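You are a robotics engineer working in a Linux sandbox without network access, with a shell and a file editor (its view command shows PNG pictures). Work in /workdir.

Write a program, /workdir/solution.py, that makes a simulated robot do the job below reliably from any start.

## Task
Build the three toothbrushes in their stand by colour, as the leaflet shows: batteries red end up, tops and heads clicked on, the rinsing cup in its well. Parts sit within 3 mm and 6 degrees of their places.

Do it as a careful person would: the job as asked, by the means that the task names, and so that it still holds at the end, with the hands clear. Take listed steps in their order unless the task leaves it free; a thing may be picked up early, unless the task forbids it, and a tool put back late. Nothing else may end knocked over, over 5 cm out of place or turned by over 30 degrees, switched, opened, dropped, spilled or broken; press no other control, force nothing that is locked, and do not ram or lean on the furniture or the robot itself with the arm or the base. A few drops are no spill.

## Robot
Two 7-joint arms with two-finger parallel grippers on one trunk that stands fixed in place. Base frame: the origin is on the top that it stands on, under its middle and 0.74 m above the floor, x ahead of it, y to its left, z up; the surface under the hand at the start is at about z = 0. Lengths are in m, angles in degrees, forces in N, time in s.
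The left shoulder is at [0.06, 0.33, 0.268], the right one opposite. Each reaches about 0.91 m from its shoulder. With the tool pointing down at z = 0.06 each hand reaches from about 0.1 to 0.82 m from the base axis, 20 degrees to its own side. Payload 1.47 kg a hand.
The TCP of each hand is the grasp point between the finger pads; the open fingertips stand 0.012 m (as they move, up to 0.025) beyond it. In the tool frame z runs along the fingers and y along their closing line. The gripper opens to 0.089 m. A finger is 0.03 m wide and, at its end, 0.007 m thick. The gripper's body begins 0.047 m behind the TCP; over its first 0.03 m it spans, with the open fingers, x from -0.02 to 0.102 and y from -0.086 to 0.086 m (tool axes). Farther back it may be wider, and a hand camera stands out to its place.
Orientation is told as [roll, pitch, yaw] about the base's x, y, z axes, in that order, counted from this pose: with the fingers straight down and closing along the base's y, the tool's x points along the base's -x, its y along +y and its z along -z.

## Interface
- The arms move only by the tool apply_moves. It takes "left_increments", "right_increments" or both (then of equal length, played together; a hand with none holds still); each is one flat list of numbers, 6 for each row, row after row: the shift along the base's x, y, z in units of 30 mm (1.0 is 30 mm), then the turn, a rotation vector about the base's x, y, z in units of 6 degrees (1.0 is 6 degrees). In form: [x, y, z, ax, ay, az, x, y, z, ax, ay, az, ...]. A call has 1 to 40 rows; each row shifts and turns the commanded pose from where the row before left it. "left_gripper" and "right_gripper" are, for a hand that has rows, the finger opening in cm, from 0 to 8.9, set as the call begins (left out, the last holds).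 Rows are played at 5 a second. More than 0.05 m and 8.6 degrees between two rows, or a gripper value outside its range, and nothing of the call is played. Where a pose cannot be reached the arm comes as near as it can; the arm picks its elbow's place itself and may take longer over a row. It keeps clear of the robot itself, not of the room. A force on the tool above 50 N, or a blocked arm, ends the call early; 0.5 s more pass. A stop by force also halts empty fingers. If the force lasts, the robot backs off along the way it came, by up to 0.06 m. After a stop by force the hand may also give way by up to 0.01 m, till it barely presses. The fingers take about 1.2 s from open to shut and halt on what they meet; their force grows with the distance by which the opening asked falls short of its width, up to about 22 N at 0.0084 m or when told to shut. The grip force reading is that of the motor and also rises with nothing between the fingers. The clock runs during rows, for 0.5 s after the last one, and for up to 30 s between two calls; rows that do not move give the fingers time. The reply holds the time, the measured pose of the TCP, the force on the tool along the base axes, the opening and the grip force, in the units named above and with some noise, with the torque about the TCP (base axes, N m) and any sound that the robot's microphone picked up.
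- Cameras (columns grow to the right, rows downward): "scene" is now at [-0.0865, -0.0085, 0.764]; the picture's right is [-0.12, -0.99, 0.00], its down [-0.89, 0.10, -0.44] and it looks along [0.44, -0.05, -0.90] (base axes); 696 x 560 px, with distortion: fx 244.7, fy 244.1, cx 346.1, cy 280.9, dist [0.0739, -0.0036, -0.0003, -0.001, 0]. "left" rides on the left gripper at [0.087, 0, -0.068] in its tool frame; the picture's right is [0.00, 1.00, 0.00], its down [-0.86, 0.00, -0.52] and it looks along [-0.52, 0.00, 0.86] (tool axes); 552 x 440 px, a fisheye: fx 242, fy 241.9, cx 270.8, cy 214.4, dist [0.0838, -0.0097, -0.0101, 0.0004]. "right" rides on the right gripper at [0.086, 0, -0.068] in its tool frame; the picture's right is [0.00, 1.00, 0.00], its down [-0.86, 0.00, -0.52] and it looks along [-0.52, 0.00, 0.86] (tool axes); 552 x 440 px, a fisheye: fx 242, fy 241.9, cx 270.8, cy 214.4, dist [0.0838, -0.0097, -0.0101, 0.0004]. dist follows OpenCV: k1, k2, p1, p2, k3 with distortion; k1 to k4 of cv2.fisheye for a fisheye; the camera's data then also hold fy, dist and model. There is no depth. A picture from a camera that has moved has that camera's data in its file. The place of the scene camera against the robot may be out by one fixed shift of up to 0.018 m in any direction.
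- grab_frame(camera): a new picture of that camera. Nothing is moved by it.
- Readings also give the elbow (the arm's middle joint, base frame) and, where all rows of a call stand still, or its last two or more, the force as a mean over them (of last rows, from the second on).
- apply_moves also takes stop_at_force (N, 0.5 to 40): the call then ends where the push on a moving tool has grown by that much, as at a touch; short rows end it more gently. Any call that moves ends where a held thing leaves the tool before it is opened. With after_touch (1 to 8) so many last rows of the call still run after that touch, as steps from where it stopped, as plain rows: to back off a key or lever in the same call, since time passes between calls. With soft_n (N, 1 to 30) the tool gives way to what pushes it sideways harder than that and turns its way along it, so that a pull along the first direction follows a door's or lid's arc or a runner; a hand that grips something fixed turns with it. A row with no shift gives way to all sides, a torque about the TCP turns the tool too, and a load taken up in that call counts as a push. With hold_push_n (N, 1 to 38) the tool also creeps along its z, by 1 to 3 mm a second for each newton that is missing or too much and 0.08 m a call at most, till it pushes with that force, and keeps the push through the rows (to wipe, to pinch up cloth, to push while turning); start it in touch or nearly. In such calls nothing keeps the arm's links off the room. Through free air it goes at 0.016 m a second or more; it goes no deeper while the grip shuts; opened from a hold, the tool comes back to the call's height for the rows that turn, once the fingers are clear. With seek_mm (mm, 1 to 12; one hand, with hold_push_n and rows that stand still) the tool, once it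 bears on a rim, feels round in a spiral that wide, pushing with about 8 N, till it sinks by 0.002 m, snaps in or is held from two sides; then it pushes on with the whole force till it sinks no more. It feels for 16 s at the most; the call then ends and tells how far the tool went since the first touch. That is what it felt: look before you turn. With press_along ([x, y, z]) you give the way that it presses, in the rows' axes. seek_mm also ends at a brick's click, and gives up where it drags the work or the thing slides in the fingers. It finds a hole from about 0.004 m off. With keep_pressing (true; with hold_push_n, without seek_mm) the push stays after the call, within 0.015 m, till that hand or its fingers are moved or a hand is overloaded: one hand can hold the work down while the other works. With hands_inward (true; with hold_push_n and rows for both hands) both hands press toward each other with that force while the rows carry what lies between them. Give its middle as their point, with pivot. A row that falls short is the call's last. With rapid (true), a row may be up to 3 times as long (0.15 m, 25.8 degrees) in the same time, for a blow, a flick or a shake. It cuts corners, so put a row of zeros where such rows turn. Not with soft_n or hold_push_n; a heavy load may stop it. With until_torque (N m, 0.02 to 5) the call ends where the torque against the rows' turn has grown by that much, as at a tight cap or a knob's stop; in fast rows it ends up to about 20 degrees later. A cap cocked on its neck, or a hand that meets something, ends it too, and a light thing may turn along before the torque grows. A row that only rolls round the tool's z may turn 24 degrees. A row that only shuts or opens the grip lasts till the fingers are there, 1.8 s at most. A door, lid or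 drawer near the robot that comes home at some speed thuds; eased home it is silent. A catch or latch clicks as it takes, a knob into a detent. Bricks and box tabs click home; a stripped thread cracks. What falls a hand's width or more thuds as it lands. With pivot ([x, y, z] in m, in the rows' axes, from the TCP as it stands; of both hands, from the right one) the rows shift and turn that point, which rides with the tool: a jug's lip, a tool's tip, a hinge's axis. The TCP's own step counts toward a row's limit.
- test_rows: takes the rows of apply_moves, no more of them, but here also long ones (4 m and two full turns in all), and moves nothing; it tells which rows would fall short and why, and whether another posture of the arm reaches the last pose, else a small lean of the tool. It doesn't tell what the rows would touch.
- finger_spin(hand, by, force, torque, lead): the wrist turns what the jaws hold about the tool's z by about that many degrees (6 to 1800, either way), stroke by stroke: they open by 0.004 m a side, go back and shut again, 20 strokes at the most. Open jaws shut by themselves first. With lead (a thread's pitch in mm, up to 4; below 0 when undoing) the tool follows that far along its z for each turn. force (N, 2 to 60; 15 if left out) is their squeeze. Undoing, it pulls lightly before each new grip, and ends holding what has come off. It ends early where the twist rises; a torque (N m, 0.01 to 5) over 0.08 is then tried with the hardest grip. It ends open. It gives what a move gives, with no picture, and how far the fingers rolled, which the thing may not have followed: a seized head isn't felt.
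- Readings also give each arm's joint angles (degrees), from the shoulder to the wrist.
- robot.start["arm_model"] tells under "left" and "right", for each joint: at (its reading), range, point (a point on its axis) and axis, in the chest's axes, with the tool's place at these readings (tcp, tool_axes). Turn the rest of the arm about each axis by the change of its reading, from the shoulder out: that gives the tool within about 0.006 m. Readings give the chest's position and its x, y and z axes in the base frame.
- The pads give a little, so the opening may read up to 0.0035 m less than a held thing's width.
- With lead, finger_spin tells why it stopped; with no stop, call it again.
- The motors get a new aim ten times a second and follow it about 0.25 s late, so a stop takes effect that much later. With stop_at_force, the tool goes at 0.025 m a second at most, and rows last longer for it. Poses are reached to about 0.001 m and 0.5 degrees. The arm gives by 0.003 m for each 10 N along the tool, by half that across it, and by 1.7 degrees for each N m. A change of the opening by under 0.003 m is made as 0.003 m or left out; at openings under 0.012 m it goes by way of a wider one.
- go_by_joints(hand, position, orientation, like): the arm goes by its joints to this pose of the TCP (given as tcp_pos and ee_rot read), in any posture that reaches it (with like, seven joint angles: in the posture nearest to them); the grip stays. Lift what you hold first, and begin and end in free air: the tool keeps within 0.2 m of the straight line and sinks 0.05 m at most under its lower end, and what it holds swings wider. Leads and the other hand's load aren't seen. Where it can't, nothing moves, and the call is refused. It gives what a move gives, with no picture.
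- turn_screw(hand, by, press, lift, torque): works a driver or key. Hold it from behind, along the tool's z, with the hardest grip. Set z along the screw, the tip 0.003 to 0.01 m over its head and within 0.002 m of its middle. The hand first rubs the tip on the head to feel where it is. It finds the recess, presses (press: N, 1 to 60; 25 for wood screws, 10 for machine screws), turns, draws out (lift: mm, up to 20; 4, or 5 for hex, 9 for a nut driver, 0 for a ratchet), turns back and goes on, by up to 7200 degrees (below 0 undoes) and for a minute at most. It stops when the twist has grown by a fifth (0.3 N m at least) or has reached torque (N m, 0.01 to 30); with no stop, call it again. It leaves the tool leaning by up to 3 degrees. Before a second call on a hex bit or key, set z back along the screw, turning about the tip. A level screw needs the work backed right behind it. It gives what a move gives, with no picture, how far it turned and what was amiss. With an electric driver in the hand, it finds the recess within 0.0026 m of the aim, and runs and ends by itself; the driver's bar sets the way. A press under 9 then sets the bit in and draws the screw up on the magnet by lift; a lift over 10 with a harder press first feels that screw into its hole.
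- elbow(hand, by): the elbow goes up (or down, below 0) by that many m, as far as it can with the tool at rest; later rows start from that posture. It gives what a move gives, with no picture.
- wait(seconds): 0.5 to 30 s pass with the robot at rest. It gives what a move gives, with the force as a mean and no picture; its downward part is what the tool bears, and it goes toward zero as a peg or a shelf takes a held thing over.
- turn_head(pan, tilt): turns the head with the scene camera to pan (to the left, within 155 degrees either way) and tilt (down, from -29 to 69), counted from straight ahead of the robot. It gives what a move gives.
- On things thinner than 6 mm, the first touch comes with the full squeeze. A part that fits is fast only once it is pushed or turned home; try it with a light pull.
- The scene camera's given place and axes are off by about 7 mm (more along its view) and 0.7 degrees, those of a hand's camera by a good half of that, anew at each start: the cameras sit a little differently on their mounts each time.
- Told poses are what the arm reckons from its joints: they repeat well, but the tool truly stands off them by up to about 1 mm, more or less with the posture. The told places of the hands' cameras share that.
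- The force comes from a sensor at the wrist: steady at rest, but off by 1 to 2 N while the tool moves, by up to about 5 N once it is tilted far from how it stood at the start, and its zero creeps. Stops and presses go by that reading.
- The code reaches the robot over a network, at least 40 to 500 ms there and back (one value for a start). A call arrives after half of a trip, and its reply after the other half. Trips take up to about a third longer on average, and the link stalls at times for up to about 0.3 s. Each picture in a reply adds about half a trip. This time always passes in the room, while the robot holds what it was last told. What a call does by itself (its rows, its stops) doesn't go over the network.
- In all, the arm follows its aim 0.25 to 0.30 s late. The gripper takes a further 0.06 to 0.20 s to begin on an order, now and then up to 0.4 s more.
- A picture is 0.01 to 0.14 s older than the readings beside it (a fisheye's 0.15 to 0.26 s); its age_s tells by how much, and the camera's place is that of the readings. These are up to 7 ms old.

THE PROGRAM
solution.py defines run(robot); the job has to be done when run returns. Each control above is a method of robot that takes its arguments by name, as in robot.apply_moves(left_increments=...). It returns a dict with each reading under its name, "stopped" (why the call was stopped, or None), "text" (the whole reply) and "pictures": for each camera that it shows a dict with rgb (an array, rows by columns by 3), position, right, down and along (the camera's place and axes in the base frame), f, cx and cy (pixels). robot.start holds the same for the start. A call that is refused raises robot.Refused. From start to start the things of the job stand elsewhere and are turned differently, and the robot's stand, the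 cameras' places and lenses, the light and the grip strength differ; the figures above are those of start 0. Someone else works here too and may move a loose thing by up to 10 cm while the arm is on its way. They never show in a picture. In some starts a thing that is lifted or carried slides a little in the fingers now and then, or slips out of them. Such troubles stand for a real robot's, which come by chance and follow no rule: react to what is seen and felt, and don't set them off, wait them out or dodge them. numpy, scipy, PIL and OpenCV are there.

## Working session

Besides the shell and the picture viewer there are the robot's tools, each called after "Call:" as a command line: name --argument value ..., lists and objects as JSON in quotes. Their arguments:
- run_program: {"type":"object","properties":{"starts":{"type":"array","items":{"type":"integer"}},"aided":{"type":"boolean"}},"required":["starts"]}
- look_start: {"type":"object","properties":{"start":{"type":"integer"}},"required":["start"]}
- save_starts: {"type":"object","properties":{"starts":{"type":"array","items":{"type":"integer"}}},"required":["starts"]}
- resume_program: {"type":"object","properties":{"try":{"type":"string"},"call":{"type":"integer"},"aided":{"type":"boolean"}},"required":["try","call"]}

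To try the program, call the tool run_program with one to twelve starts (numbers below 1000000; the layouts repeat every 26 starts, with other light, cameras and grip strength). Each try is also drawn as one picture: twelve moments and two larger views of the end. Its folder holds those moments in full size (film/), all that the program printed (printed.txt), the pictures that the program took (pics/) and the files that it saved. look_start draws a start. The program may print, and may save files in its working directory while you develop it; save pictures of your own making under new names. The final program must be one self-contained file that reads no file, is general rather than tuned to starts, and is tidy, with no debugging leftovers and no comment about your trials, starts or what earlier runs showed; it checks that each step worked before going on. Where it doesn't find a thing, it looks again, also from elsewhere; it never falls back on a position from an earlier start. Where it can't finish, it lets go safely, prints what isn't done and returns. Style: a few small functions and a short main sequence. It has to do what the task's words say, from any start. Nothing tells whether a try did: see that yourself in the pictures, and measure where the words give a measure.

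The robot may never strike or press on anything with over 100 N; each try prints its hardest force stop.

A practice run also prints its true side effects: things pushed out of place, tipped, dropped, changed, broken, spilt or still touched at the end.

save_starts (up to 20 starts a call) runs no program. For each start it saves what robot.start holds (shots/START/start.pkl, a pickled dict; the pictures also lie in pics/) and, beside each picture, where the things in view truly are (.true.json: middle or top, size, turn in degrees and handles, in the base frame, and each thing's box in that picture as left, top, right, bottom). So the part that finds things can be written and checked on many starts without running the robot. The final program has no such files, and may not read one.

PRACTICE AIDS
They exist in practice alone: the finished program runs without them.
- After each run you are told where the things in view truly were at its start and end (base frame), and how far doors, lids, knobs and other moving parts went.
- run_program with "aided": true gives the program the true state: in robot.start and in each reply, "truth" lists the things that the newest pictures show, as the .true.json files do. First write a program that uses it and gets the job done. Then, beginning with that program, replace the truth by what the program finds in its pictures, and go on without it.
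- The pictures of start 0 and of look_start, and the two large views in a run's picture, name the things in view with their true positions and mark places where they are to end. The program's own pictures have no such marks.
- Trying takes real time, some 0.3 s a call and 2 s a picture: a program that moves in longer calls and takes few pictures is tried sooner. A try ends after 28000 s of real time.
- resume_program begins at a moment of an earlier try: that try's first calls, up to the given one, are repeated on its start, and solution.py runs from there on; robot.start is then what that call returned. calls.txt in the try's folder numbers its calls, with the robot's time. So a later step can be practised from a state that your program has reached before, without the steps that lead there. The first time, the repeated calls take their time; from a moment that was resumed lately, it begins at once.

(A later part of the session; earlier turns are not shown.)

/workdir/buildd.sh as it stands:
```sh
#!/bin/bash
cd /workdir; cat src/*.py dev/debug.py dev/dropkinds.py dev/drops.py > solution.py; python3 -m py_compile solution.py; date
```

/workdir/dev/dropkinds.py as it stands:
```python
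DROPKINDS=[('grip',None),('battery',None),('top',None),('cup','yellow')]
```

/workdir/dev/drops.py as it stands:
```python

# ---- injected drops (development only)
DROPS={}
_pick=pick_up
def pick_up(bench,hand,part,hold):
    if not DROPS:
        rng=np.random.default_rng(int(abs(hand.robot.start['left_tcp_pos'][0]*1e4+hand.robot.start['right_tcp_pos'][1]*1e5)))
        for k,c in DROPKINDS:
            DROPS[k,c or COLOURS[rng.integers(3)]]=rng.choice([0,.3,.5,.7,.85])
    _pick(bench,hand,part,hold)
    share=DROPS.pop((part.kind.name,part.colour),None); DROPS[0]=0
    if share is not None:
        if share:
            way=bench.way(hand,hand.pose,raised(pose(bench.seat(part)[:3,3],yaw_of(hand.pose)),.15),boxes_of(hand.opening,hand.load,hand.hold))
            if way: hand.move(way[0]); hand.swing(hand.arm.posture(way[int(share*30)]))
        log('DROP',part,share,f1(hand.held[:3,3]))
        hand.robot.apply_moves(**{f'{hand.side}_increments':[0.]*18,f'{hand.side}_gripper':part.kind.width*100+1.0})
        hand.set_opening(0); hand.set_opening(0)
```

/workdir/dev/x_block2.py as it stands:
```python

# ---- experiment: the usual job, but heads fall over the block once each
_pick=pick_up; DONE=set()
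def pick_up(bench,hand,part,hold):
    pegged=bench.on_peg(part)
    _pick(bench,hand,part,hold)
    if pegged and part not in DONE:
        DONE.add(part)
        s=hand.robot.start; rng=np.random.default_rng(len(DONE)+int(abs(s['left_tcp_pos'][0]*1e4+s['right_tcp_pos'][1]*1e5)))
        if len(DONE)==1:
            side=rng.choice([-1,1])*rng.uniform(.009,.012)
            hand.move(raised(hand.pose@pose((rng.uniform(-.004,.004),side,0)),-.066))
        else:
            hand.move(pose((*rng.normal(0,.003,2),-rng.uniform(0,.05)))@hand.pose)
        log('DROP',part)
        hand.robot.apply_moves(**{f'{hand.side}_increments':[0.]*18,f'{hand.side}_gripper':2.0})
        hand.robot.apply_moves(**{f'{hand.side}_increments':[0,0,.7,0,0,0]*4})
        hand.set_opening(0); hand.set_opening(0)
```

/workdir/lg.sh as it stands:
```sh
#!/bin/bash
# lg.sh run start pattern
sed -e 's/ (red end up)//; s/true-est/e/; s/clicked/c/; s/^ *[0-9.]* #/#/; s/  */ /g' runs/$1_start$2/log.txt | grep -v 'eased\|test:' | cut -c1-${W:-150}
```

Call:
run_program --starts '[2017,2011,2010,2012,2021,2005]' --aided true

```text
start 2017: the program crashed; ended at 141 s after 86 calls; force stops 0; side effects: tb grip blue is still touched; picture: runs/052_start2017/film.png
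truly, at the start (base frame, m): toothbrush stand middle [0.298, 0.16, 0.015], turned 117.0 degrees; rinsing cup middle [0.187, -0.115, 0.041], turned -82.0 degrees; blue brush grip middle [0.461, 0.307, 0.037], turned -172.0 degrees; battery middle [0.431, 0.236, 0.025], turned -32.0 degrees; pink brush grip middle [0.149, 0.474, 0.037], turned 108.0 degrees; battery middle [0.43, -0.303, 0.025], turned -74.0 degrees; green brush grip middle [0.448, 0.118, 0.037], turned 117.0 degrees; battery middle [0.199, -0.173, 0.025], turned -126.0 degrees; blue motor top middle [0.394, 0.466, 0.014], turned -144.0 degrees; blue brush head middle [0.423, -0.15, 0.054], turned -107.0 degrees; pink motor top middle [0.374, 0.346, 0.014], turned -164.0 degrees; pink brush head middle [0.408, -0.198, 0.054], turned -107.0 degrees; green motor top middle [0.275, 0.422, 0.014], turned -22.0 degrees; green brush head middle [0.437, -0.102, 0.054], turned -107.0 degrees; leaflet middle [0.609, 0.114, 0.133], turned -91.0 degrees; parts block middle [0.398, -0.143, 0.016], turned -107.0 degrees
truly, at the end (base frame, m): toothbrush stand middle [0.298, 0.16, 0.015], turned 117.0 degrees; rinsing cup middle [0.187, -0.115, 0.041], turned -82.0 degrees; blue brush grip middle [0.462, 0.306, 0.107], turned -172.0 degrees; battery middle [0.431, 0.236, 0.025], turned -32.0 degrees; pink brush grip middle [0.149, 0.474, 0.037], turned 108.0 degrees; battery middle [0.43, -0.303, 0.025], turned -74.0 degrees; green brush grip middle [0.448, 0.118, 0.037], turned 117.0 degrees; battery middle [0.199, -0.173, 0.025], turned -126.0 degrees; blue motor top middle [0.394, 0.466, 0.014], turned -144.0 degrees; blue brush head middle [0.423, -0.15, 0.054], turned -107.0 degrees; pink motor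 top middle [0.374, 0.346, 0.014], turned -164.0 degrees; pink brush head middle [0.408, -0.198, 0.054], turned -107.0 degrees; green motor top middle [0.275, 0.422, 0.014], turned -22.0 degrees; green brush head middle [0.437, -0.102, 0.054], turned -107.0 degrees; leaflet middle [0.609, 0.114, 0.133], turned -91.0 degrees; parts block middle [0.398, -0.143, 0.016], turned -107.0 degrees
Traceback (most recent call last):
  File "solution.py", line 1461, in run
    try: _run(Spy(robot))
         ~~~~^^^^^^^^^^^^
  File "solution.py", line 1387, in run
    do_step(bench, [part for part in bench.parts if part.kind is kind])
    ~~~~~~~^^^^^^^^^^^^^^^^^^^^^^^^^^^^^^^^^^^^^^^^^^^^^^^^^^^^^^^^^^^^
  File "solution.py", line 1369, in do_step
    parts = [part for part in parts if not finish(bench, part)]
                                           ~~~~~~^^^^^^^^^^^^^
  File "solution.py", line 1358, in finish
    place(bench, part)
    ~~~~~^^^^^^^^^^^^^
  File "solution.py", line 1347, in place
    build_in(bench, part)
    ~~~~~~~~^^^^^^^^^^^^^
  File "solution.py", line 1279, in build_in
    pick_up(bench, hand, part, hold)
    ~~~~~~~^^^^^^^^^^^^^^^^^^^^^^^^^
  File "solution.py", line 1486, in pick_up
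    if way: hand.move(way[0]); hand.swing(hand.arm.posture(way[int(share*30)]))
       ^^^
ValueError: The truth value of an array with more than one element is ambiguous. Use a.any() or a.all()

start 2011: the program crashed; ended at 537 s after 308 calls; force stops 0; side effects: tb cell is still touched; picture: runs/052_start2011/film.png
truly, at the start (base frame, m): toothbrush stand middle [0.262, -0.031, 0.015], turned 75.0 degrees; rinsing cup middle [0.272, -0.414, 0.041], turned -2.0 degrees; blue brush grip middle [0.531, 0.315, 0.037], turned -97.0 degrees; battery middle [0.425, -0.067, 0.025], turned 137.0 degrees; pink brush grip middle [0.206, 0.33, 0.037], turned 64.0 degrees; battery middle [0.385, -0.063, 0.025], turned -168.0 degrees; green brush grip middle [0.402, 0.322, 0.037], turned -40.0 degrees; battery middle [0.42, -0.01, 0.025], turned -89.0 degrees; blue motor top middle [0.607, 0.305, 0.014], turned -27.0 degrees; blue brush head middle [0.482, -0.241, 0.054], turned -101.0 degrees; pink motor top middle [0.418, 0.173, 0.014], turned -138.0 degrees; pink brush head middle [0.472, -0.29, 0.054], turned -101.0 degrees; green motor top middle [0.437, 0.265, 0.014], turned 178.0 degrees; green brush head middle [0.491, -0.192, 0.054], turned -101.0 degrees; parts block middle [0.456, -0.236, 0.016], turned -101.0 degrees; leaflet middle [0.672, 0.028, 0.133], turned -92.0 degrees
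truly, at the end (base frame, m): toothbrush stand middle [0.262, -0.031, 0.015], turned 75.0 degrees; rinsing cup middle [0.272, -0.414, 0.041], turned -2.0 degrees; blue brush grip middle [0.233, -0.125, 0.047], turned 59.0 degrees; battery middle [0.425, -0.067, 0.095], turned 137.0 degrees; pink brush grip middle [0.248, -0.067, 0.047], turned 109.0 degrees; battery middle [0.248, -0.067, 0.071], turned -168.0 degrees; green brush grip middle [0.264, -0.009, 0.047], turned -100.0 degrees; battery middle [0.233, -0.125, 0.071], turned -72.0 degrees; blue motor top middle [0.607, 0.305, 0.014], turned -27.0 degrees; blue brush head middle [0.482, -0.241, 0.054], turned -101.0 degrees; pink motor top middle [0.419, 0.171, 0.014], turned -73.0 degrees; pink brush head middle [0.472, -0.29, 0.054], turned -101.0 degrees; green motor top middle [0.43, 0.225, 0.014], turned -83.0 degrees; green brush head middle [0.491, -0.192, 0.054], turned -101.0 degrees; parts block middle [0.456, -0.236, 0.016], turned -101.0 degrees; leaflet middle [0.672, 0.028, 0.133], turned -92.0 degrees
the blue grip slipped out of the fingers; looking again
Traceback (most recent call last):
  File "solution.py", line 1461, in run
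    try: _run(Spy(robot))
         ~~~~^^^^^^^^^^^^
  File "solution.py", line 1387, in run
    do_step(bench, [part for part in bench.parts if part.kind is kind])
    ~~~~~~~^^^^^^^^^^^^^^^^^^^^^^^^^^^^^^^^^^^^^^^^^^^^^^^^^^^^^^^^^^^^
  File "solution.py", line 1369, in do_step
    parts = [part for part in parts if not finish(bench, part)]
                                           ~~~~~~^^^^^^^^^^^^^
  File "solution.py", line 1358, in finish
    place(bench, part)
    ~~~~~^^^^^^^^^^^^^
  File "solution.py", line 1347, in place
    build_in(bench, part)
    ~~~~~~~~^^^^^^^^^^^^^
  File "solution.py", line 1279, in build_in
    pick_up(bench, hand, part, hold)
    ~~~~~~~^^^^^^^^^^^^^^^^^^^^^^^^^
  File "solution.py", line 1486, in pick_up
    if way: hand.move(way[0]); hand.swing(hand.arm.posture(way[int(share*30)]))
       ^^^
ValueError: The truth value of an array with more than one element is ambiguous. Use a.any() or a.all()

start 2010: the program crashed; ended at 489 s after 287 calls; force stops 0; side effects: tb cell is still touched; picture: runs/052_start2010/film.png
truly, at the start (base frame, m): toothbrush stand middle [0.226, 0.132, 0.015], turned 140.0 degrees; rinsing cup middle [0.336, -0.335, 0.041], turned -131.0 degrees; blue brush grip middle [0.335, 0.304, 0.037], turned -108.0 degrees; battery middle [0.125, -0.179, 0.025], turned 115.0 degrees; pink brush grip middle [0.497, 0.326, 0.037], turned 91.0 degrees; battery middle [0.521, -0.064, 0.025], turned -38.0 degrees; green brush grip middle [0.232, 0.499, 0.037], turned -99.0 degrees; battery middle [0.406, 0.051, 0.025], turned 66.0 degrees; blue motor top middle [0.48, 0.404, 0.014], turned 138.0 degrees; blue brush head middle [0.408, -0.183, 0.054], turned -99.0 degrees; pink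 motor top middle [0.446, 0.233, 0.014], turned 105.0 degrees; pink brush head middle [0.4, -0.232, 0.054], turned -99.0 degrees; green motor top middle [0.361, 0.383, 0.014], turned -116.0 degrees; green brush head middle [0.416, -0.133, 0.054], turned -99.0 degrees; leaflet middle [0.66, 0.115, 0.133], turned -90.0 degrees; parts block middle [0.382, -0.178, 0.016], turned -99.0 degrees
truly, at the end (base frame, m): toothbrush stand middle [0.226, 0.132, 0.015], turned 140.0 degrees; rinsing cup middle [0.336, -0.335, 0.041], turned -131.0 degrees; blue brush grip middle [0.298, 0.066, 0.047], turned -149.0 degrees; battery middle [0.298, 0.066, 0.071], turned 106.0 degrees; pink brush grip middle [0.251, 0.105, 0.047], turned 35.0 degrees; battery middle [0.522, -0.064, 0.096], turned -38.0 degrees; green brush grip middle [0.206, 0.145, 0.047], turned 144.0 degrees; battery middle [0.406, 0.051, 0.025], turned 66.0 degrees; blue motor top middle [0.48, 0.404, 0.014], turned 138.0 degrees; blue brush head middle [0.408, -0.183, 0.054], turned -99.0 degrees; pink motor top middle [0.446, 0.233, 0.014], turned 105.0 degrees; pink brush head middle [0.4, -0.232, 0.054], turned -99.0 degrees; green motor top middle [0.361, 0.383, 0.014], turned -116.0 degrees; green brush head middle [0.416, -0.133, 0.054], turned -99.0 degrees; parts block middle [0.382, -0.178, 0.016], turned -99.0 degrees; leaflet middle [0.66, 0.115, 0.133], turned -90.0 degrees
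the green grip slipped out of the fingers; looking again
Traceback (most recent call last):
  File "solution.py", line 1461, in run
    try: _run(Spy(robot))
         ~~~~^^^^^^^^^^^^
  File "solution.py", line 1387, in run
    do_step(bench, [part for part in bench.parts if part.kind is kind])
    ~~~~~~~^^^^^^^^^^^^^^^^^^^^^^^^^^^^^^^^^^^^^^^^^^^^^^^^^^^^^^^^^^^^
  File "solution.py", line 1369, in do_step
    parts = [part for part in parts if not finish(bench, part)]
                                           ~~~~~~^^^^^^^^^^^^^
  File "solution.py", line 1358, in finish
    place(bench, part)
    ~~~~~^^^^^^^^^^^^^
  File "solution.py", line 1347, in place
    build_in(bench, part)
    ~~~~~~~~^^^^^^^^^^^^^
  File "solution.py", line 1279, in build_in
    pick_up(bench, hand, part, hold)
    ~~~~~~~^^^^^^^^^^^^^^^^^^^^^^^^^
  File "solution.py", line 1486, in pick_up
    if way: hand.move(way[0]); hand.swing(hand.arm.posture(way[int(share*30)]))
       ^^^
ValueError: The truth value of an array with more than one element is ambiguous. Use a.any() or a.all()

start 2012: the program crashed; ended at 140 s after 86 calls; force stops 0; side effects: tb grip blue is still touched; picture: runs/052_start2012/film.png
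truly, at the start (base frame, m): toothbrush stand middle [0.328, 0.119, 0.015], turned -89.0 degrees; rinsing cup middle [0.312, -0.304, 0.041], turned -143.0 degrees; blue brush grip middle [0.174, 0.507, 0.037], turned 97.0 degrees; battery middle [0.199, 0.125, 0.025], turned 68.0 degrees; pink brush grip middle [0.485, 0.364, 0.037], turned -173.0 degrees; battery middle [0.132, -0.125, 0.025], turned 109.0 degrees; green brush grip middle [0.452, 0.053, 0.037], turned 136.0 degrees; battery middle [0.486, 0.112, 0.025], turned -110.0 degrees; blue motor top middle [0.311, 0.42, 0.014], turned 32.0 degrees; blue brush head middle [0.469, -0.182, 0.054], turned -104.0 degrees; pink motor top middle [0.428, 0.262, 0.014], turned -43.0 degrees; pink brush head middle [0.456, -0.231, 0.054], turned -104.0 degrees; green motor top middle [0.408, 0.392, 0.014], turned 109.0 degrees; green brush head middle [0.481, -0.134, 0.054], turned -104.0 degrees; parts block middle [0.443, -0.176, 0.016], turned -104.0 degrees; leaflet middle [0.666, 0.08, 0.133], turned -87.0 degrees
truly, at the end (base frame, m): toothbrush stand middle [0.328, 0.119, 0.015], turned -89.0 degrees; rinsing cup middle [0.312, -0.304, 0.041], turned -143.0 degrees; blue brush grip middle [0.175, 0.506, 0.106], turned 97.0 degrees; battery middle [0.199, 0.125, 0.025], turned 68.0 degrees; pink brush grip middle [0.485, 0.364, 0.037], turned -173.0 degrees; battery middle [0.132, -0.125, 0.025], turned 109.0 degrees; green brush grip middle [0.452, 0.053, 0.037], turned 136.0 degrees; battery middle [0.486, 0.112, 0.025], turned -110.0 degrees; blue motor top middle [0.311, 0.42, 0.014], turned 32.0 degrees; blue brush head middle [0.469, -0.182, 0.054], turned -104.0 degrees; pink motor top middle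 [0.428, 0.262, 0.014], turned -43.0 degrees; pink brush head middle [0.456, -0.231, 0.054], turned -104.0 degrees; green motor top middle [0.408, 0.392, 0.014], turned 109.0 degrees; green brush head middle [0.481, -0.134, 0.054], turned -104.0 degrees; parts block middle [0.443, -0.176, 0.016], turned -104.0 degrees
Traceback (most recent call last):
  File "solution.py", line 1461, in run
    try: _run(Spy(robot))
         ~~~~^^^^^^^^^^^^
  File "solution.py", line 1387, in run
    do_step(bench, [part for part in bench.parts if part.kind is kind])
    ~~~~~~~^^^^^^^^^^^^^^^^^^^^^^^^^^^^^^^^^^^^^^^^^^^^^^^^^^^^^^^^^^^^
  File "solution.py", line 1369, in do_step
    parts = [part for part in parts if not finish(bench, part)]
                                           ~~~~~~^^^^^^^^^^^^^
  File "solution.py", line 1358, in finish
    place(bench, part)
    ~~~~~^^^^^^^^^^^^^
  File "solution.py", line 1347, in place
    build_in(bench, part)
    ~~~~~~~~^^^^^^^^^^^^^
  File "solution.py", line 1279, in build_in
    pick_up(bench, hand, part, hold)
    ~~~~~~~^^^^^^^^^^^^^^^^^^^^^^^^^
  File "solution.py", line 1486, in pick_up
    if way: hand.move(way[0]); hand.swing(hand.arm.posture(way[int(share*30)]))
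       ^^^
ValueError: The truth value of an array with more than one element is ambiguous. Use a.any() or a.all()

start 2021: the program crashed; ended at 573 s after 309 calls; force stops 0; side effects: tb cell is still touched; picture: runs/052_start2021/film.png
truly, at the start (base frame, m): toothbrush stand middle [0.273, 0.11, 0.015], turned 134.0 degrees; rinsing cup middle [0.135, -0.193, 0.041], turned 158.0 degrees; blue brush grip middle [0.453, 0.239, 0.037], turned -173.0 degrees; battery middle [0.292, -0.084, 0.025], turned -147.0 degrees; pink brush grip middle [0.192, 0.379, 0.037], turned -141.0 degrees; battery middle [0.238, -0.059, 0.025], turned -41.0 degrees; green brush grip middle [0.285, 0.316, 0.037], turned 105.0 degrees; battery middle [0.339, -0.292, 0.025], turned -5.0 degrees; blue motor top middle [0.416, 0.482, 0.014], turned -61.0 degrees; blue brush head middle [0.497, -0.168, 0.054], turned -96.0 degrees; pink motor top middle [0.391, 0.302, 0.014], turned 179.0 degrees; pink brush head middle [0.492, -0.218, 0.054], turned -96.0 degrees; green motor top middle [0.438, 0.415, 0.014], turned 89.0 degrees; green brush head middle [0.503, -0.119, 0.054], turned -96.0 degrees; parts block middle [0.471, -0.166, 0.016], turned -96.0 degrees; leaflet middle [0.66, 0.094, 0.133], turned -91.0 degrees
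truly, at the end (base frame, m): toothbrush stand middle [0.273, 0.11, 0.015], turned 134.0 degrees; rinsing cup middle [0.135, -0.193, 0.041], turned 158.0 degrees; blue brush grip middle [0.338, 0.037, 0.047], turned 155.0 degrees; battery middle [0.296, 0.08, 0.071], turned -130.0 degrees; pink brush grip middle [0.296, 0.08, 0.047], turned 159.0 degrees; battery middle [0.238, -0.059, 0.095], turned -42.0 degrees; green brush grip middle [0.254, 0.124, 0.047], turned 119.0 degrees; battery middle [0.338, 0.037, 0.071], turned 40.0 degrees; blue motor top middle [0.416, 0.482, 0.014], turned -61.0 degrees; blue brush head middle [0.497, -0.168, 0.054], turned -96.0 degrees; pink motor top middle [0.391, 0.302, 0.014], turned 179.0 degrees; pink brush head middle [0.492, -0.218, 0.054], turned -96.0 degrees; green motor top middle [0.438, 0.415, 0.014], turned 89.0 degrees; green brush head middle [0.503, -0.119, 0.054], turned -96.0 degrees; parts block middle [0.471, -0.166, 0.016], turned -96.0 degrees; leaflet middle [0.66, 0.094, 0.133], turned -91.0 degrees
the green grip slipped out of the fingers; looking again
Traceback (most recent call last):
  File "solution.py", line 1461, in run
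    try: _run(Spy(robot))
         ~~~~^^^^^^^^^^^^
  File "solution.py", line 1387, in run
    do_step(bench, [part for part in bench.parts if part.kind is kind])
    ~~~~~~~^^^^^^^^^^^^^^^^^^^^^^^^^^^^^^^^^^^^^^^^^^^^^^^^^^^^^^^^^^^^
  File "solution.py", line 1369, in do_step
    parts = [part for part in parts if not finish(bench, part)]
                                           ~~~~~~^^^^^^^^^^^^^
  File "solution.py", line 1358, in finish
    place(bench, part)
    ~~~~~^^^^^^^^^^^^^
  File "solution.py", line 1347, in place
    build_in(bench, part)
    ~~~~~~~~^^^^^^^^^^^^^
  File "solution.py", line 1279, in build_in
    pick_up(bench, hand, part, hold)
    ~~~~~~~^^^^^^^^^^^^^^^^^^^^^^^^^
  File "solution.py", line 1486, in pick_up
    if way: hand.move(way[0]); hand.swing(hand.arm.posture(way[int(share*30)]))
       ^^^
ValueError: The truth value of an array with more than one element is ambiguous. Use a.any() or a.all()

start 2005: the program crashed; ended at 670 s after 337 calls; force stops 0; side effects: tb cell is still touched; picture: runs/052_start2005/film.png
truly, at the start (base frame, m): toothbrush stand middle [0.275, 0.072, 0.015], turned 89.0 degrees; rinsing cup middle [0.272, -0.187, 0.041], turned 68.0 degrees; blue brush grip middle [0.464, 0.11, 0.037], turned 106.0 degrees; battery middle [0.435, -0.249, 0.025], turned 51.0 degrees; pink brush grip middle [0.482, 0.17, 0.037], turned -71.0 degrees; battery middle [0.41, -0.187, 0.025], turned -55.0 degrees; green brush grip middle [0.196, 0.45, 0.037], turned 37.0 degrees; battery middle [0.17, -0.071, 0.025], turned 76.0 degrees; blue motor top middle [0.276, 0.357, 0.014], turned 158.0 degrees; blue brush head middle [0.486, -0.067, 0.054], turned -110.0 degrees; pink motor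 top middle [0.381, 0.206, 0.014], turned -45.0 degrees; pink brush head middle [0.469, -0.115, 0.054], turned -110.0 degrees; green motor top middle [0.469, 0.396, 0.014], turned -141.0 degrees; green brush head middle [0.503, -0.02, 0.054], turned -110.0 degrees; leaflet middle [0.659, 0.102, 0.133], turned -89.0 degrees; parts block middle [0.461, -0.059, 0.016], turned -110.0 degrees
truly, at the end (base frame, m): toothbrush stand middle [0.275, 0.072, 0.015], turned 89.0 degrees; rinsing cup middle [0.272, -0.187, 0.041], turned 68.0 degrees; blue brush grip middle [0.269, -0.025, 0.047], turned 170.0 degrees; battery middle [0.269, -0.025, 0.071], turned 99.0 degrees; pink brush grip middle [0.27, 0.034, 0.047], turned -101.0 degrees; battery middle [0.27, 0.034, 0.071], turned -7.0 degrees; green brush grip middle [0.271, 0.093, 0.047], turned -69.0 degrees; battery middle [0.17, -0.072, 0.095], turned 76.0 degrees; blue motor top middle [0.276, 0.357, 0.014], turned 158.0 degrees; blue brush head middle [0.486, -0.067, 0.054], turned -110.0 degrees; pink motor top middle [0.381, 0.206, 0.014], turned -45.0 degrees; pink brush head middle [0.469, -0.115, 0.054], turned -110.0 degrees; green motor top middle [0.469, 0.396, 0.014], turned -141.0 degrees; green brush head middle [0.503, -0.02, 0.054], turned -110.0 degrees; parts block middle [0.461, -0.059, 0.016], turned -110.0 degrees
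the blue grip slipped out of the fingers; looking again
Traceback (most recent call last):
  File "solution.py", line 1461, in run
    try: _run(Spy(robot))
         ~~~~^^^^^^^^^^^^
  File "solution.py", line 1387, in run
    do_step(bench, [part for part in bench.parts if part.kind is kind])
    ~~~~~~~^^^^^^^^^^^^^^^^^^^^^^^^^^^^^^^^^^^^^^^^^^^^^^^^^^^^^^^^^^^^
  File "solution.py", line 1369, in do_step
    parts = [part for part in parts if not finish(bench, part)]
                                           ~~~~~~^^^^^^^^^^^^^
  File "solution.py", line 1358, in finish
    place(bench, part)
    ~~~~~^^^^^^^^^^^^^
  File "solution.py", line 1347, in place
    build_in(bench, part)
    ~~~~~~~~^^^^^^^^^^^^^
  File "solution.py", line 1279, in build_in
    pick_up(bench, hand, part, hold)
    ~~~~~~~^^^^^^^^^^^^^^^^^^^^^^^^^
  File "solution.py", line 1486, in pick_up
    if way: hand.move(way[0]); hand.swing(hand.arm.posture(way[int(share*30)]))
       ^^^
ValueError: The truth value of an array with more than one element is ambiguous. Use a.any() or a.all()
```

```bash
cd /workdir; sed -i 's/if way: hand.move(way\[0\]); hand.swing(hand.arm.posture(way\[int(share\*30)\]))/if way is not None: hand.move(hand.arm.chain(way[0])[0]); hand.swing(way[int(share*30)])/' dev/drops.py; grep -n "way" dev/drops.py dev/x_block2.py; ./buildd.sh
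```

```text
dev/drops.py:14:            way=bench.way(hand,hand.pose,raised(pose(bench.seat(part)[:3,3],yaw_of(hand.pose)),.15),boxes_of(hand.opening,hand.load,hand.hold))
dev/drops.py:15:            if way is not None: hand.move(hand.arm.chain(way[0])[0]); hand.swing(way[int(share*30)])
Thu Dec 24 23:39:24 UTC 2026
```

Call:
run_program --starts '[2017,2011,2010,2012,2021]' --aided true

```text
start 2017: the program ran to its end; ended at 1987 s after 1452 calls; force stops 0; side effects: none; picture: runs/053_start2017/film.png
truly, at the start (base frame, m): toothbrush stand middle [0.298, 0.16, 0.015], turned 117.0 degrees; rinsing cup middle [0.187, -0.115, 0.041], turned -82.0 degrees; blue brush grip middle [0.461, 0.307, 0.037], turned -172.0 degrees; battery middle [0.431, 0.236, 0.025], turned -32.0 degrees; pink brush grip middle [0.149, 0.474, 0.037], turned 108.0 degrees; battery middle [0.43, -0.303, 0.025], turned -74.0 degrees; green brush grip middle [0.448, 0.118, 0.037], turned 117.0 degrees; battery middle [0.199, -0.173, 0.025], turned -126.0 degrees; blue motor top middle [0.394, 0.466, 0.014], turned -144.0 degrees; blue brush head middle [0.423, -0.15, 0.054], turned -107.0 degrees; pink motor top middle [0.374, 0.346, 0.014], turned -164.0 degrees; pink brush head middle [0.408, -0.198, 0.054], turned -107.0 degrees; green motor top middle [0.275, 0.422, 0.014], turned -22.0 degrees; green brush head middle [0.437, -0.102, 0.054], turned -107.0 degrees; leaflet middle [0.609, 0.114, 0.133], turned -91.0 degrees; parts block middle [0.398, -0.143, 0.016], turned -107.0 degrees
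truly, at the end (base frame, m): toothbrush stand middle [0.298, 0.16, 0.015], turned 117.0 degrees; rinsing cup middle [0.094, -0.239, 0.027], turned 94.0 degrees; blue brush grip middle [0.338, 0.071, 0.047], turned -169.0 degrees; pink brush grip middle [0.31, 0.125, 0.047], turned -1.0 degrees; green brush grip middle [0.284, 0.178, 0.047], turned 116.0 degrees; blue motor top middle [0.338, 0.071, 0.113], turned 116.0 degrees; blue brush head middle [0.339, 0.072, 0.171], turned 117.0 degrees; pink motor top middle [0.31, 0.125, 0.113], turned 118.0 degrees; pink brush head middle [0.312, 0.126, 0.171], turned 117.0 degrees; green motor top middle [0.284, 0.178, 0.113], turned 117.0 degrees; green brush head middle [0.286, 0.178, 0.171], turned 117.0 degrees; parts block middle [0.397, -0.142, 0.016], turned -107.0 degrees
the blue grip slipped out of the fingers; looking again
the pink battery (red end up) slipped out of the fingers; looking again
the pink top slipped out of the fingers; looking again
the yellow cup slipped out of the fingers; looking again
no hand can get at the yellow cup; looking again
no hand can get at the yellow cup; looking again
no hand can get at the yellow cup; looking again
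no hand can get at the yellow cup; looking again
no hand can get at the yellow cup; looking again
no hand can get at the yellow cup; looking again
no hand can get at the yellow cup; looking again
no hand can get at the yellow cup; looking again
giving up: the yellow cup cannot be built in
not done: yellow cup

start 2011: the program ran to its end; ended at 2078 s after 1208 calls; force stops 0; side effects: none; picture: runs/053_start2011/film.png
truly, at the start (base frame, m): toothbrush stand middle [0.262, -0.031, 0.015], turned 75.0 degrees; rinsing cup middle [0.272, -0.414, 0.041], turned -2.0 degrees; blue brush grip middle [0.531, 0.315, 0.037], turned -97.0 degrees; battery middle [0.425, -0.067, 0.025], turned 137.0 degrees; pink brush grip middle [0.206, 0.33, 0.037], turned 64.0 degrees; battery middle [0.385, -0.063, 0.025], turned -168.0 degrees; green brush grip middle [0.402, 0.322, 0.037], turned -40.0 degrees; battery middle [0.42, -0.01, 0.025], turned -89.0 degrees; blue motor top middle [0.607, 0.305, 0.014], turned -27.0 degrees; blue brush head middle [0.482, -0.241, 0.054], turned -101.0 degrees; pink motor top middle [0.418, 0.173, 0.014], turned -138.0 degrees; pink brush head middle [0.472, -0.29, 0.054], turned -101.0 degrees; green motor top middle [0.437, 0.265, 0.014], turned 178.0 degrees; green brush head middle [0.491, -0.192, 0.054], turned -101.0 degrees; parts block middle [0.456, -0.236, 0.016], turned -101.0 degrees; leaflet middle [0.672, 0.028, 0.133], turned -92.0 degrees
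truly, at the end (base frame, m): toothbrush stand middle [0.262, -0.031, 0.015], turned 75.0 degrees; rinsing cup middle [0.282, 0.057, 0.051], turned -174.0 degrees; blue brush grip middle [0.232, -0.124, 0.047], turned 0.0 degrees; pink brush grip middle [0.248, -0.066, 0.047], turned 109.0 degrees; green brush grip middle [0.264, -0.008, 0.047], turned -100.0 degrees; blue motor top middle [0.232, -0.124, 0.113], turned 75.0 degrees; blue brush head middle [0.233, -0.124, 0.171], turned 75.0 degrees; pink motor top middle [0.248, -0.066, 0.113], turned 76.0 degrees; pink brush head middle [0.249, -0.066, 0.171], turned 75.0 degrees; green motor top middle [0.264, -0.008, 0.113], turned 74.0 degrees; green brush head middle [0.265, -0.008, 0.171], turned 74.0 degrees; parts block middle [0.455, -0.236, 0.016], turned -101.0 degrees
the blue grip slipped out of the fingers; looking again
the green battery (red end up) slipped out of the fingers; looking again
the green battery (red end up) is nowhere to be seen; looking again
the green battery (red end up) is not where it was; looking again
the fingers did not close on the blue top; looking again
the blue top slipped out of the fingers; looking again
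the yellow cup slipped out of the fingers; looking again
the toothbrushes are built and the cup is in its well

start 2010: the program ran to its end; ended at 1316 s after 779 calls; force stops 0; side effects: none; picture: runs/053_start2010/film.png
truly, at the start (base frame, m): toothbrush stand middle [0.226, 0.132, 0.015], turned 140.0 degrees; rinsing cup middle [0.336, -0.335, 0.041], turned -131.0 degrees; blue brush grip middle [0.335, 0.304, 0.037], turned -108.0 degrees; battery middle [0.125, -0.179, 0.025], turned 115.0 degrees; pink brush grip middle [0.497, 0.326, 0.037], turned 91.0 degrees; battery middle [0.521, -0.064, 0.025], turned -38.0 degrees; green brush grip middle [0.232, 0.499, 0.037], turned -99.0 degrees; battery middle [0.406, 0.051, 0.025], turned 66.0 degrees; blue motor top middle [0.48, 0.404, 0.014], turned 138.0 degrees; blue brush head middle [0.408, -0.183, 0.054], turned -99.0 degrees; pink motor top middle [0.446, 0.233, 0.014], turned 105.0 degrees; pink brush head middle [0.4, -0.232, 0.054], turned -99.0 degrees; green motor top middle [0.361, 0.383, 0.014], turned -116.0 degrees; green brush head middle [0.416, -0.133, 0.054], turned -99.0 degrees; leaflet middle [0.66, 0.115, 0.133], turned -90.0 degrees; parts block middle [0.382, -0.178, 0.016], turned -99.0 degrees
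truly, at the end (base frame, m): toothbrush stand middle [0.226, 0.132, 0.015], turned 140.0 degrees; rinsing cup middle [0.336, -0.335, 0.041], turned -131.0 degrees; blue brush grip middle [0.297, 0.067, 0.047], turned -149.0 degrees; battery middle [0.252, 0.105, 0.071], turned 77.0 degrees; pink brush grip middle [0.252, 0.106, 0.047], turned 36.0 degrees; battery middle [0.298, 0.066, 0.071], turned 2.0 degrees; green brush grip middle [0.206, 0.145, 0.047], turned 170.0 degrees; battery middle [0.325, 0.074, 0.055], turned 62.0 degrees; blue motor top middle [0.48, 0.404, 0.014], turned 138.0 degrees; blue brush head middle [0.408, -0.183, 0.054], turned -99.0 degrees; pink motor top middle [0.446, 0.233, 0.014], turned 105.0 degrees; pink brush head middle [0.4, -0.232, 0.054], turned -99.0 degrees; green motor top middle [0.361, 0.383, 0.014], turned -116.0 degrees; green brush head middle [0.416, -0.133, 0.054], turned -99.0 degrees; parts block middle [0.382, -0.178, 0.016], turned -99.0 degrees
the green grip slipped out of the fingers; looking again
the pink battery (red end up) slipped out of the fingers; looking again
no hand can get at the green battery (red end up); looking again
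no hand can get at the green battery (red end up); looking again
no hand can get at the green battery (red end up); looking again
no hand can get at the green battery (red end up); looking again
no hand can get at the green battery (red end up); looking again
no hand can get at the green battery (red end up); looking again
no hand can get at the green battery (red end up); looking again
no hand can get at the green battery (red end up); looking again
no hand can get at the green battery (red end up); looking again
giving up: the green battery (red end up) cannot be built in
not done: green battery (red end up), blue top, pink top, green top, blue head, pink head, green head, yellow cup

start 2012: the program ran to its end; ended at 1853 s after 1002 calls; force stops 0; side effects: none; picture: runs/053_start2012/film.png
truly, at the start (base frame, m): toothbrush stand middle [0.328, 0.119, 0.015], turned -89.0 degrees; rinsing cup middle [0.312, -0.304, 0.041], turned -143.0 degrees; blue brush grip middle [0.174, 0.507, 0.037], turned 97.0 degrees; battery middle [0.199, 0.125, 0.025], turned 68.0 degrees; pink brush grip middle [0.485, 0.364, 0.037], turned -173.0 degrees; battery middle [0.132, -0.125, 0.025], turned 109.0 degrees; green brush grip middle [0.452, 0.053, 0.037], turned 136.0 degrees; battery middle [0.486, 0.112, 0.025], turned -110.0 degrees; blue motor top middle [0.311, 0.42, 0.014], turned 32.0 degrees; blue brush head middle [0.469, -0.182, 0.054], turned -104.0 degrees; pink motor top middle [0.428, 0.262, 0.014], turned -43.0 degrees; pink brush head middle [0.456, -0.231, 0.054], turned -104.0 degrees; green motor top middle [0.408, 0.392, 0.014], turned 109.0 degrees; green brush head middle [0.481, -0.134, 0.054], turned -104.0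 degrees; parts block middle [0.443, -0.176, 0.016], turned -104.0 degrees; leaflet middle [0.666, 0.08, 0.133], turned -87.0 degrees
truly, at the end (base frame, m): toothbrush stand middle [0.328, 0.119, 0.015], turned -89.0 degrees; rinsing cup middle [0.334, 0.028, 0.051], turned -116.0 degrees; blue brush grip middle [0.33, 0.216, 0.047], turned -70.0 degrees; pink brush grip middle [0.331, 0.156, 0.047], turned 145.0 degrees; green brush grip middle [0.333, 0.097, 0.047], turned 153.0 degrees; blue motor top middle [0.33, 0.216, 0.113], turned -88.0 degrees; blue brush head middle [0.328, 0.216, 0.171], turned -88.0 degrees; pink motor top middle [0.331, 0.156, 0.113], turned -90.0 degrees; pink brush head middle [0.329, 0.157, 0.171], turned -88.0 degrees; green motor top middle [0.333, 0.097, 0.113], turned -87.0 degrees; green brush head middle [0.331, 0.097, 0.171], turned -87.0 degrees; parts block middle [0.443, -0.174, 0.016], turned -104.0 degrees
the blue grip slipped out of the fingers; looking again
the green battery (red end up) slipped out of the fingers; looking again
the green top slipped out of the fingers; looking again
the yellow cup slipped out of the fingers; looking again
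the toothbrushes are built and the cup is in its well

start 2021: the program ran to its end; ended at 1953 s after 1054 calls; force stops 0; side effects: none; picture: runs/053_start2021/film.png
truly, at the start (base frame, m): toothbrush stand middle [0.273, 0.11, 0.015], turned 134.0 degrees; rinsing cup middle [0.135, -0.193, 0.041], turned 158.0 degrees; blue brush grip middle [0.453, 0.239, 0.037], turned -173.0 degrees; battery middle [0.292, -0.084, 0.025], turned -147.0 degrees; pink brush grip middle [0.192, 0.379, 0.037], turned -141.0 degrees; battery middle [0.238, -0.059, 0.025], turned -41.0 degrees; green brush grip middle [0.285, 0.316, 0.037], turned 105.0 degrees; battery middle [0.339, -0.292, 0.025], turned -5.0 degrees; blue motor top middle [0.416, 0.482, 0.014], turned -61.0 degrees; blue brush head middle [0.497, -0.168, 0.054], turned -96.0 degrees; pink motor top middle [0.391, 0.302, 0.014], turned 179.0 degrees; pink brush head middle [0.492, -0.218, 0.054], turned -96.0 degrees; green motor top middle [0.438, 0.415, 0.014], turned 89.0 degrees; green brush head middle [0.503, -0.119, 0.054], turned -96.0 degrees; parts block middle [0.471, -0.166, 0.016], turned -96.0 degrees; leaflet middle [0.66, 0.094, 0.133], turned -91.0 degrees
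truly, at the end (base frame, m): toothbrush stand middle [0.273, 0.11, 0.015], turned 134.0 degrees; rinsing cup middle [0.207, 0.172, 0.051], turned -109.0 degrees; blue brush grip middle [0.338, 0.037, 0.047], turned 157.0 degrees; pink brush grip middle [0.296, 0.081, 0.047], turned 158.0 degrees; green brush grip middle [0.256, 0.123, 0.047], turned 98.0 degrees; blue motor top middle [0.338, 0.037, 0.113], turned 135.0 degrees; blue brush head middle [0.339, 0.038, 0.171], turned 134.0 degrees; pink motor top middle [0.296, 0.081, 0.113], turned 134.0 degrees; pink brush head middle [0.298, 0.082, 0.171], turned 134.0 degrees; green motor top middle [0.256, 0.123, 0.113], turned 135.0 degrees; green brush head middle [0.257, 0.124, 0.171], turned 133.0 degrees; parts block middle [0.471, -0.165, 0.016], turned -96.0 degrees
the green grip slipped out of the fingers; looking again
the green battery (red end up) slipped out of the fingers; looking again
the pink top slipped out of the fingers; looking again
the green head has slid in the fingers and may have turned; looking again
the yellow cup slipped out of the fingers; looking again
the toothbrushes are built and the cup is in its well
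```

```bash
cd /workdir; W=150 ./lg.sh 053 2010 | grep -A14 "DROP pink batt" | head -40; echo; W=150 ./lg.sh 053 2011 | grep -A22 "DROP green batt"; echo;  W=150 ./lg.sh 053 2017 | grep -A12 "DROP yellow"
```

```text
#289 DROP pink battery 0.5 (325.7 73.3 139.9)
#290 txt: heard: thud
#291 PRINT the pink battery slipped out of the fingers; looking again
#321 fallen pink battery 0.61 taken False (130.9 -176.3 0.6) (0.0 0.0) e (-5.9 -2.7 -0.6) tilt 0
#321 found pink battery (128.9 -177.8 0.0) (0.0 0.0) e (-3.9 -1.2 0.0) tilt 0
#330 stand 0.96 (1.6 0.8) -0.5
#330 seated pink battery 0.08 0.00 (254.3 106.6 46.0) e (43.7 -40.6 0.0) tilt 0
#331 PLAN pink battery right cost 0.9 from (13.1 -17.5 5.9) tw 4 p -20 to (25.8 10.8 10.5) tw 40 p -20
#337 relocated pink battery 0.81 (125.2 -178.3 0.0) e (-0.2 -0.7 0.0) tilt 0
#341 WEIGHT pink battery o 14.0 w 0.30
#345 held 0.84 o 14.0 slid (-0.7 0.4 0.7) e (0.1 -0.3 -0.8) tilt 1
#345 stand 0.91 (-2.2 0.1) 0.1
#352 lowered foot (252.3 106.7 53.0) Fz 1.3 o 14.0
#356 stand 0.90 (0.2 -0.0) -0.1
#356 seated pink battery 0.64 0.94 (252.9 106.7 45.6) e (-0.9 -1.7 0.4) tilt 0

#338 DROP green battery 0.7 (300.3 -18.1 132.4)
#339 txt: heard: thud
#340 PRINT the green battery slipped out of the fingers; looking again
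#370 fallen green battery 0.29 taken False (279.6 -10.5 33.4) (-18.2 27.3) e (9.5 -3.9 -0.6) tilt 0
#379 stand 0.90 (1.0 -0.8) -0.1
#379 seated green battery 0.00 0.00 (264.0 -7.2 46.0) e (36.0 -10.8 -16.0) tilt 0
#405 fallen green battery 0.30 taken False (279.4 -8.6 33.8) (-22.5 28.8) e (9.5 -4.8 -0.7) tilt 0
#414 stand 0.88 (0.9 -0.7) -0.0
#414 seated green battery 0.00 0.00 (263.8 -7.3 46.0) e (36.2 -10.7 -16.0) tilt 0
#414 PRINT the green battery is nowhere to be seen; looking again
#440 fallen green battery 0.30 taken False (278.5 -8.6 33.8) (-21.9 29.7) e (10.0 -4.8 -0.5) tilt 0
#449 stand 0.88 (0.7 -0.9) -0.1
#449 seated green battery 0.00 0.00 (263.7 -7.4 46.0) e (36.3 -10.6 -16.0) tilt 0
#475 fallen green battery 0.38 taken True (302.3 -20.3 109.3) (126.9 173.7) e (-0.7 0.0 -29.4) tilt 0
#484 stand 0.87 (1.0 -0.8) -0.1
#484 seated green battery 0.00 0.00 (263.9 -7.4 46.0) e (36.1 -10.6 -16.0) tilt 0
#502 fallen green battery 0.34 taken False (303.2 -16.6 111.1) (-166.5 175.4) e (-1.3 -1.0 -31.2) tilt 0
#502 found green battery (302.3 -20.3 109.3) (126.9 173.7) e (-0.7 0.0 -29.4) tilt 0
#503 PLAN green battery right cost 15.7 from (28.7 -0.0 11.1) tw -52 p -44 to (40.0 -7.9 3.2) tw -75 p 40
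#508 relocated green battery 0.34 (304.1 -21.8 109.3) e (-1.9 2.0 -29.4) tilt 0
#508 PRINT the green battery is not where it was; looking again
#538 fallen green battery 0.38 taken True (302.6 -19.3 109.8) (141.2 174.8) e (-0.8 -0.1 -29.9) tilt 0
#547 stand 0.88 (0.6 -0.7) -0.1

#799 DROP yellow cup 0.85 (280.4 196.1 237.2)
#800 txt: heard: thud
#801 PRINT the yellow cup slipped out of the fingers; looking again
#830 fallen yellow cup 0.41 taken False (54.6 -252.6 11.4) (19.2 75.1) e (2.0 0.6 5.0) tilt 88
#830 found yellow cup (137.3 -236.1 22.7) (-176.9 85.5) e (-2.5 -0.7 1.1) tilt 88
#837 stand 0.91 (0.1 -0.2) -0.0
#837 seated yellow cup 0.00 0.00 (255.0 238.0 10.0) e (-161.0 -477.0 -24.0) tilt 88
#875 fallen yellow cup 0.41 taken False (54.6 -252.6 11.4) (19.2 75.1) e (2.0 0.6 5.0) tilt 88
#875 found yellow cup (137.3 -236.1 22.7) (-176.9 85.5) e (-2.5 -0.7 1.1) tilt 88
#885 PRINT no hand can get at the yellow cup; looking again
#886 slow hop 5.8 [-35.3, -36.5, -0.1, 134.0, 0.0, 82.5, -65.4] [-5.2, -39.4, -0.6, 139.1, -0.4, 80.2, -155.8]
#911 fallen yellow cup 0.67 taken False (137.3 -234.0 27.2) (-173.5 92.6) e (-2.6 -0.4 1.6) tilt 88
#911 found yellow cup (137.4 -235.6 22.7) (-176.3 85.5) e (-2.6 -0.7 1.1) tilt 88
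```

```bash
cd /workdir; W=130 ./lg.sh 053 2010 | grep -A40 "#356 seated pink" | cut -c1-125 | head -30;  W=130 ./lg.sh 053 2011 | grep -A14 "#547 stand"; grep -h -c "slipped" runs/04[0-5]_*/printed.txt | tr '\n' ' '; cat runs/0[34]*/printed.txt | sed 's/\(blue\|pink\|green\) //' | sort | uniq -c | sort -rn | head -12 | cut -c1-120
```

```text
#356 seated pink battery 0.64 0.94 (252.9 106.7 45.6) e (-0.9 -1.7 0.4) tilt 0
#385 fallen green battery 0.44 taken True (326.5 74.8 27.3) (0.0 0.0) e (-1.5 -0.8 2.7) tilt 0
#394 stand 0.93 (3.1 0.9) -0.1
#394 seated green battery 0.00 0.00 (209.0 146.4 46.0) e (43.0 -41.4 0.0) tilt 0
#394 PRINT no hand can get at the green battery; looking again
#420 fallen green battery 0.52 taken True (326.6 74.7 27.9) (0.0 0.0) e (-1.6 -0.7 2.1) tilt 0
#429 stand 0.93 (2.5 1.2) -0.1
#429 seated green battery 0.00 0.00 (209.2 145.9 46.0) e (42.8 -40.9 0.0) tilt 0
#429 PRINT no hand can get at the green battery; looking again
#455 fallen green battery 0.35 taken False (315.6 66.4 29.5) (35.6 19.1) e (2.8 2.8 1.9) tilt 0
#464 stand 0.92 (2.4 1.2) -0.2
#464 seated green battery 0.00 0.00 (209.1 146.3 46.0) e (42.9 -41.3 0.0) tilt 0
#490 fallen green battery 0.56 taken True (327.0 74.9 29.0) (0.0 0.0) e (-2.0 -0.9 1.0) tilt 0
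#499 stand 0.94 (1.4 1.7) -0.1
#499 seated green battery 0.00 0.00 (209.2 146.0 46.0) e (42.8 -41.0 -0.0) tilt 0
#499 PRINT no hand can get at the green battery; looking again
#525 fallen green battery 0.47 taken True (326.7 74.9 26.5) (0.0 0.0) e (-1.7 -0.9 3.5) tilt 0
#534 stand 0.92 (2.6 1.2) -0.1
#534 seated green battery 0.00 0.00 (209.2 146.1 46.0) e (42.8 -41.1 0.0) tilt 0
#534 PRINT no hand can get at the green battery; looking again
#560 fallen green battery 0.34 taken False (315.4 65.4 29.5) (38.2 20.4) e (2.8 3.2 2.1) tilt 0
#569 stand 0.92 (3.3 0.7) -0.0
#569 seated green battery 0.00 0.00 (209.2 145.9 46.0) e (42.8 -40.9 0.0) tilt 0
#595 fallen green battery 0.55 taken True (326.9 74.9 28.6) (0.0 0.0) e (-1.9 -0.9 1.4) tilt 0
#604 stand 0.91 (1.6 1.8) 0.0
#604 seated green battery 0.00 0.00 (209.2 146.1 46.0) e (42.8 -41.1 -0.0) tilt 0
#604 PRINT no hand can get at the green battery; looking again
#630 fallen green battery 0.52 taken True (326.3 74.7 28.2) (0.0 0.0) e (-1.3 -0.7 1.8) tilt 0
#639 stand 0.90 (2.6 1.3) -0.1
#639 seated green battery 0.00 0.00 (209.0 146.1 46.0) e (43.0 -41.1 0.0) tilt 0
#547 stand 0.88 (0.6 -0.7) -0.1
#547 seated green battery 0.00 0.00 (263.8 -7.3 46.0) e (36.2 -10.7 -16.0) tilt 0
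#565 fallen green battery 0.74 taken True (299.7 -17.5 30.6) (0.0 0.0) e (0.3 -0.5 -0.6) tilt 0
#566 PLAN green battery right cost 1.5 from (30.0 -1.8 9.1) tw -108 p -0 to (26.4 -0.7 10.6) tw -107 p -0
#572 relocated green battery 0.71 (299.2 -16.6 30.6) e (0.8 -1.4 -0.6) tilt 0
#576 WEIGHT green battery o 14.1 w 0.40
#580 held 0.56 o 14.1 slid (0.7 0.5 -0.6) e (0.9 -1.8 0.3) tilt 1
#580 stand 0.94 (-0.6 0.6) 0.1
#587 lowered foot (263.1 -5.8 49.6) Fz 1.0 o 14.1
#591 stand 0.84 (0.1 0.3) -0.0
#591 seated green battery 1.00 0.93 (262.2 -6.5 45.4) e (0.8 -2.5 0.6) tilt 0
#595 PLAN blue top left cost 1.9 from (59.7 31.1 2.8) tw -25 p 0 to (60.2 36.3 2.8) tw -123 p 0
#600 relocated blue top 0.90 (573.3 322.7 16.0) e (0.8 -0.9 0.6) tilt 94
#604 PRINT the fingers did not close on the blue top; looking again
#634 fallen blue top 0.70 taken False (517.0 300.0 16.1) (63.8 95.0) e (0.7 -0.1 1.1) tilt 94
1 1 0 0 0 1 0 0 0 2 0 1 2 0 2 1 1 0 0 0 0 0 0 1 0 0 1 0 0 0 0 0 3 0 0 0 0 1 0 0 1 0 0 1 0     107 the toothbrushes are built and the cup is in its well
     65 the top slipped out of the fingers; looking again
     62 the head slipped out of the fingers; looking again
     46 the head has slid in the fingers and may have turned; looking again
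     30 the grip slipped out of the fingers; looking again
     27 no hand can get at the head; looking again
     23 the battery (red end up) slipped out of the fingers; looking again
     21 the yellow cup slipped out of the fingers; looking again
     20 the head is nowhere to be seen; looking again
     10 the fingers did not close on the head; looking again
      9 the head is not where it was; looking again
      9 the fingers met something on their way down to the head; looking again
```

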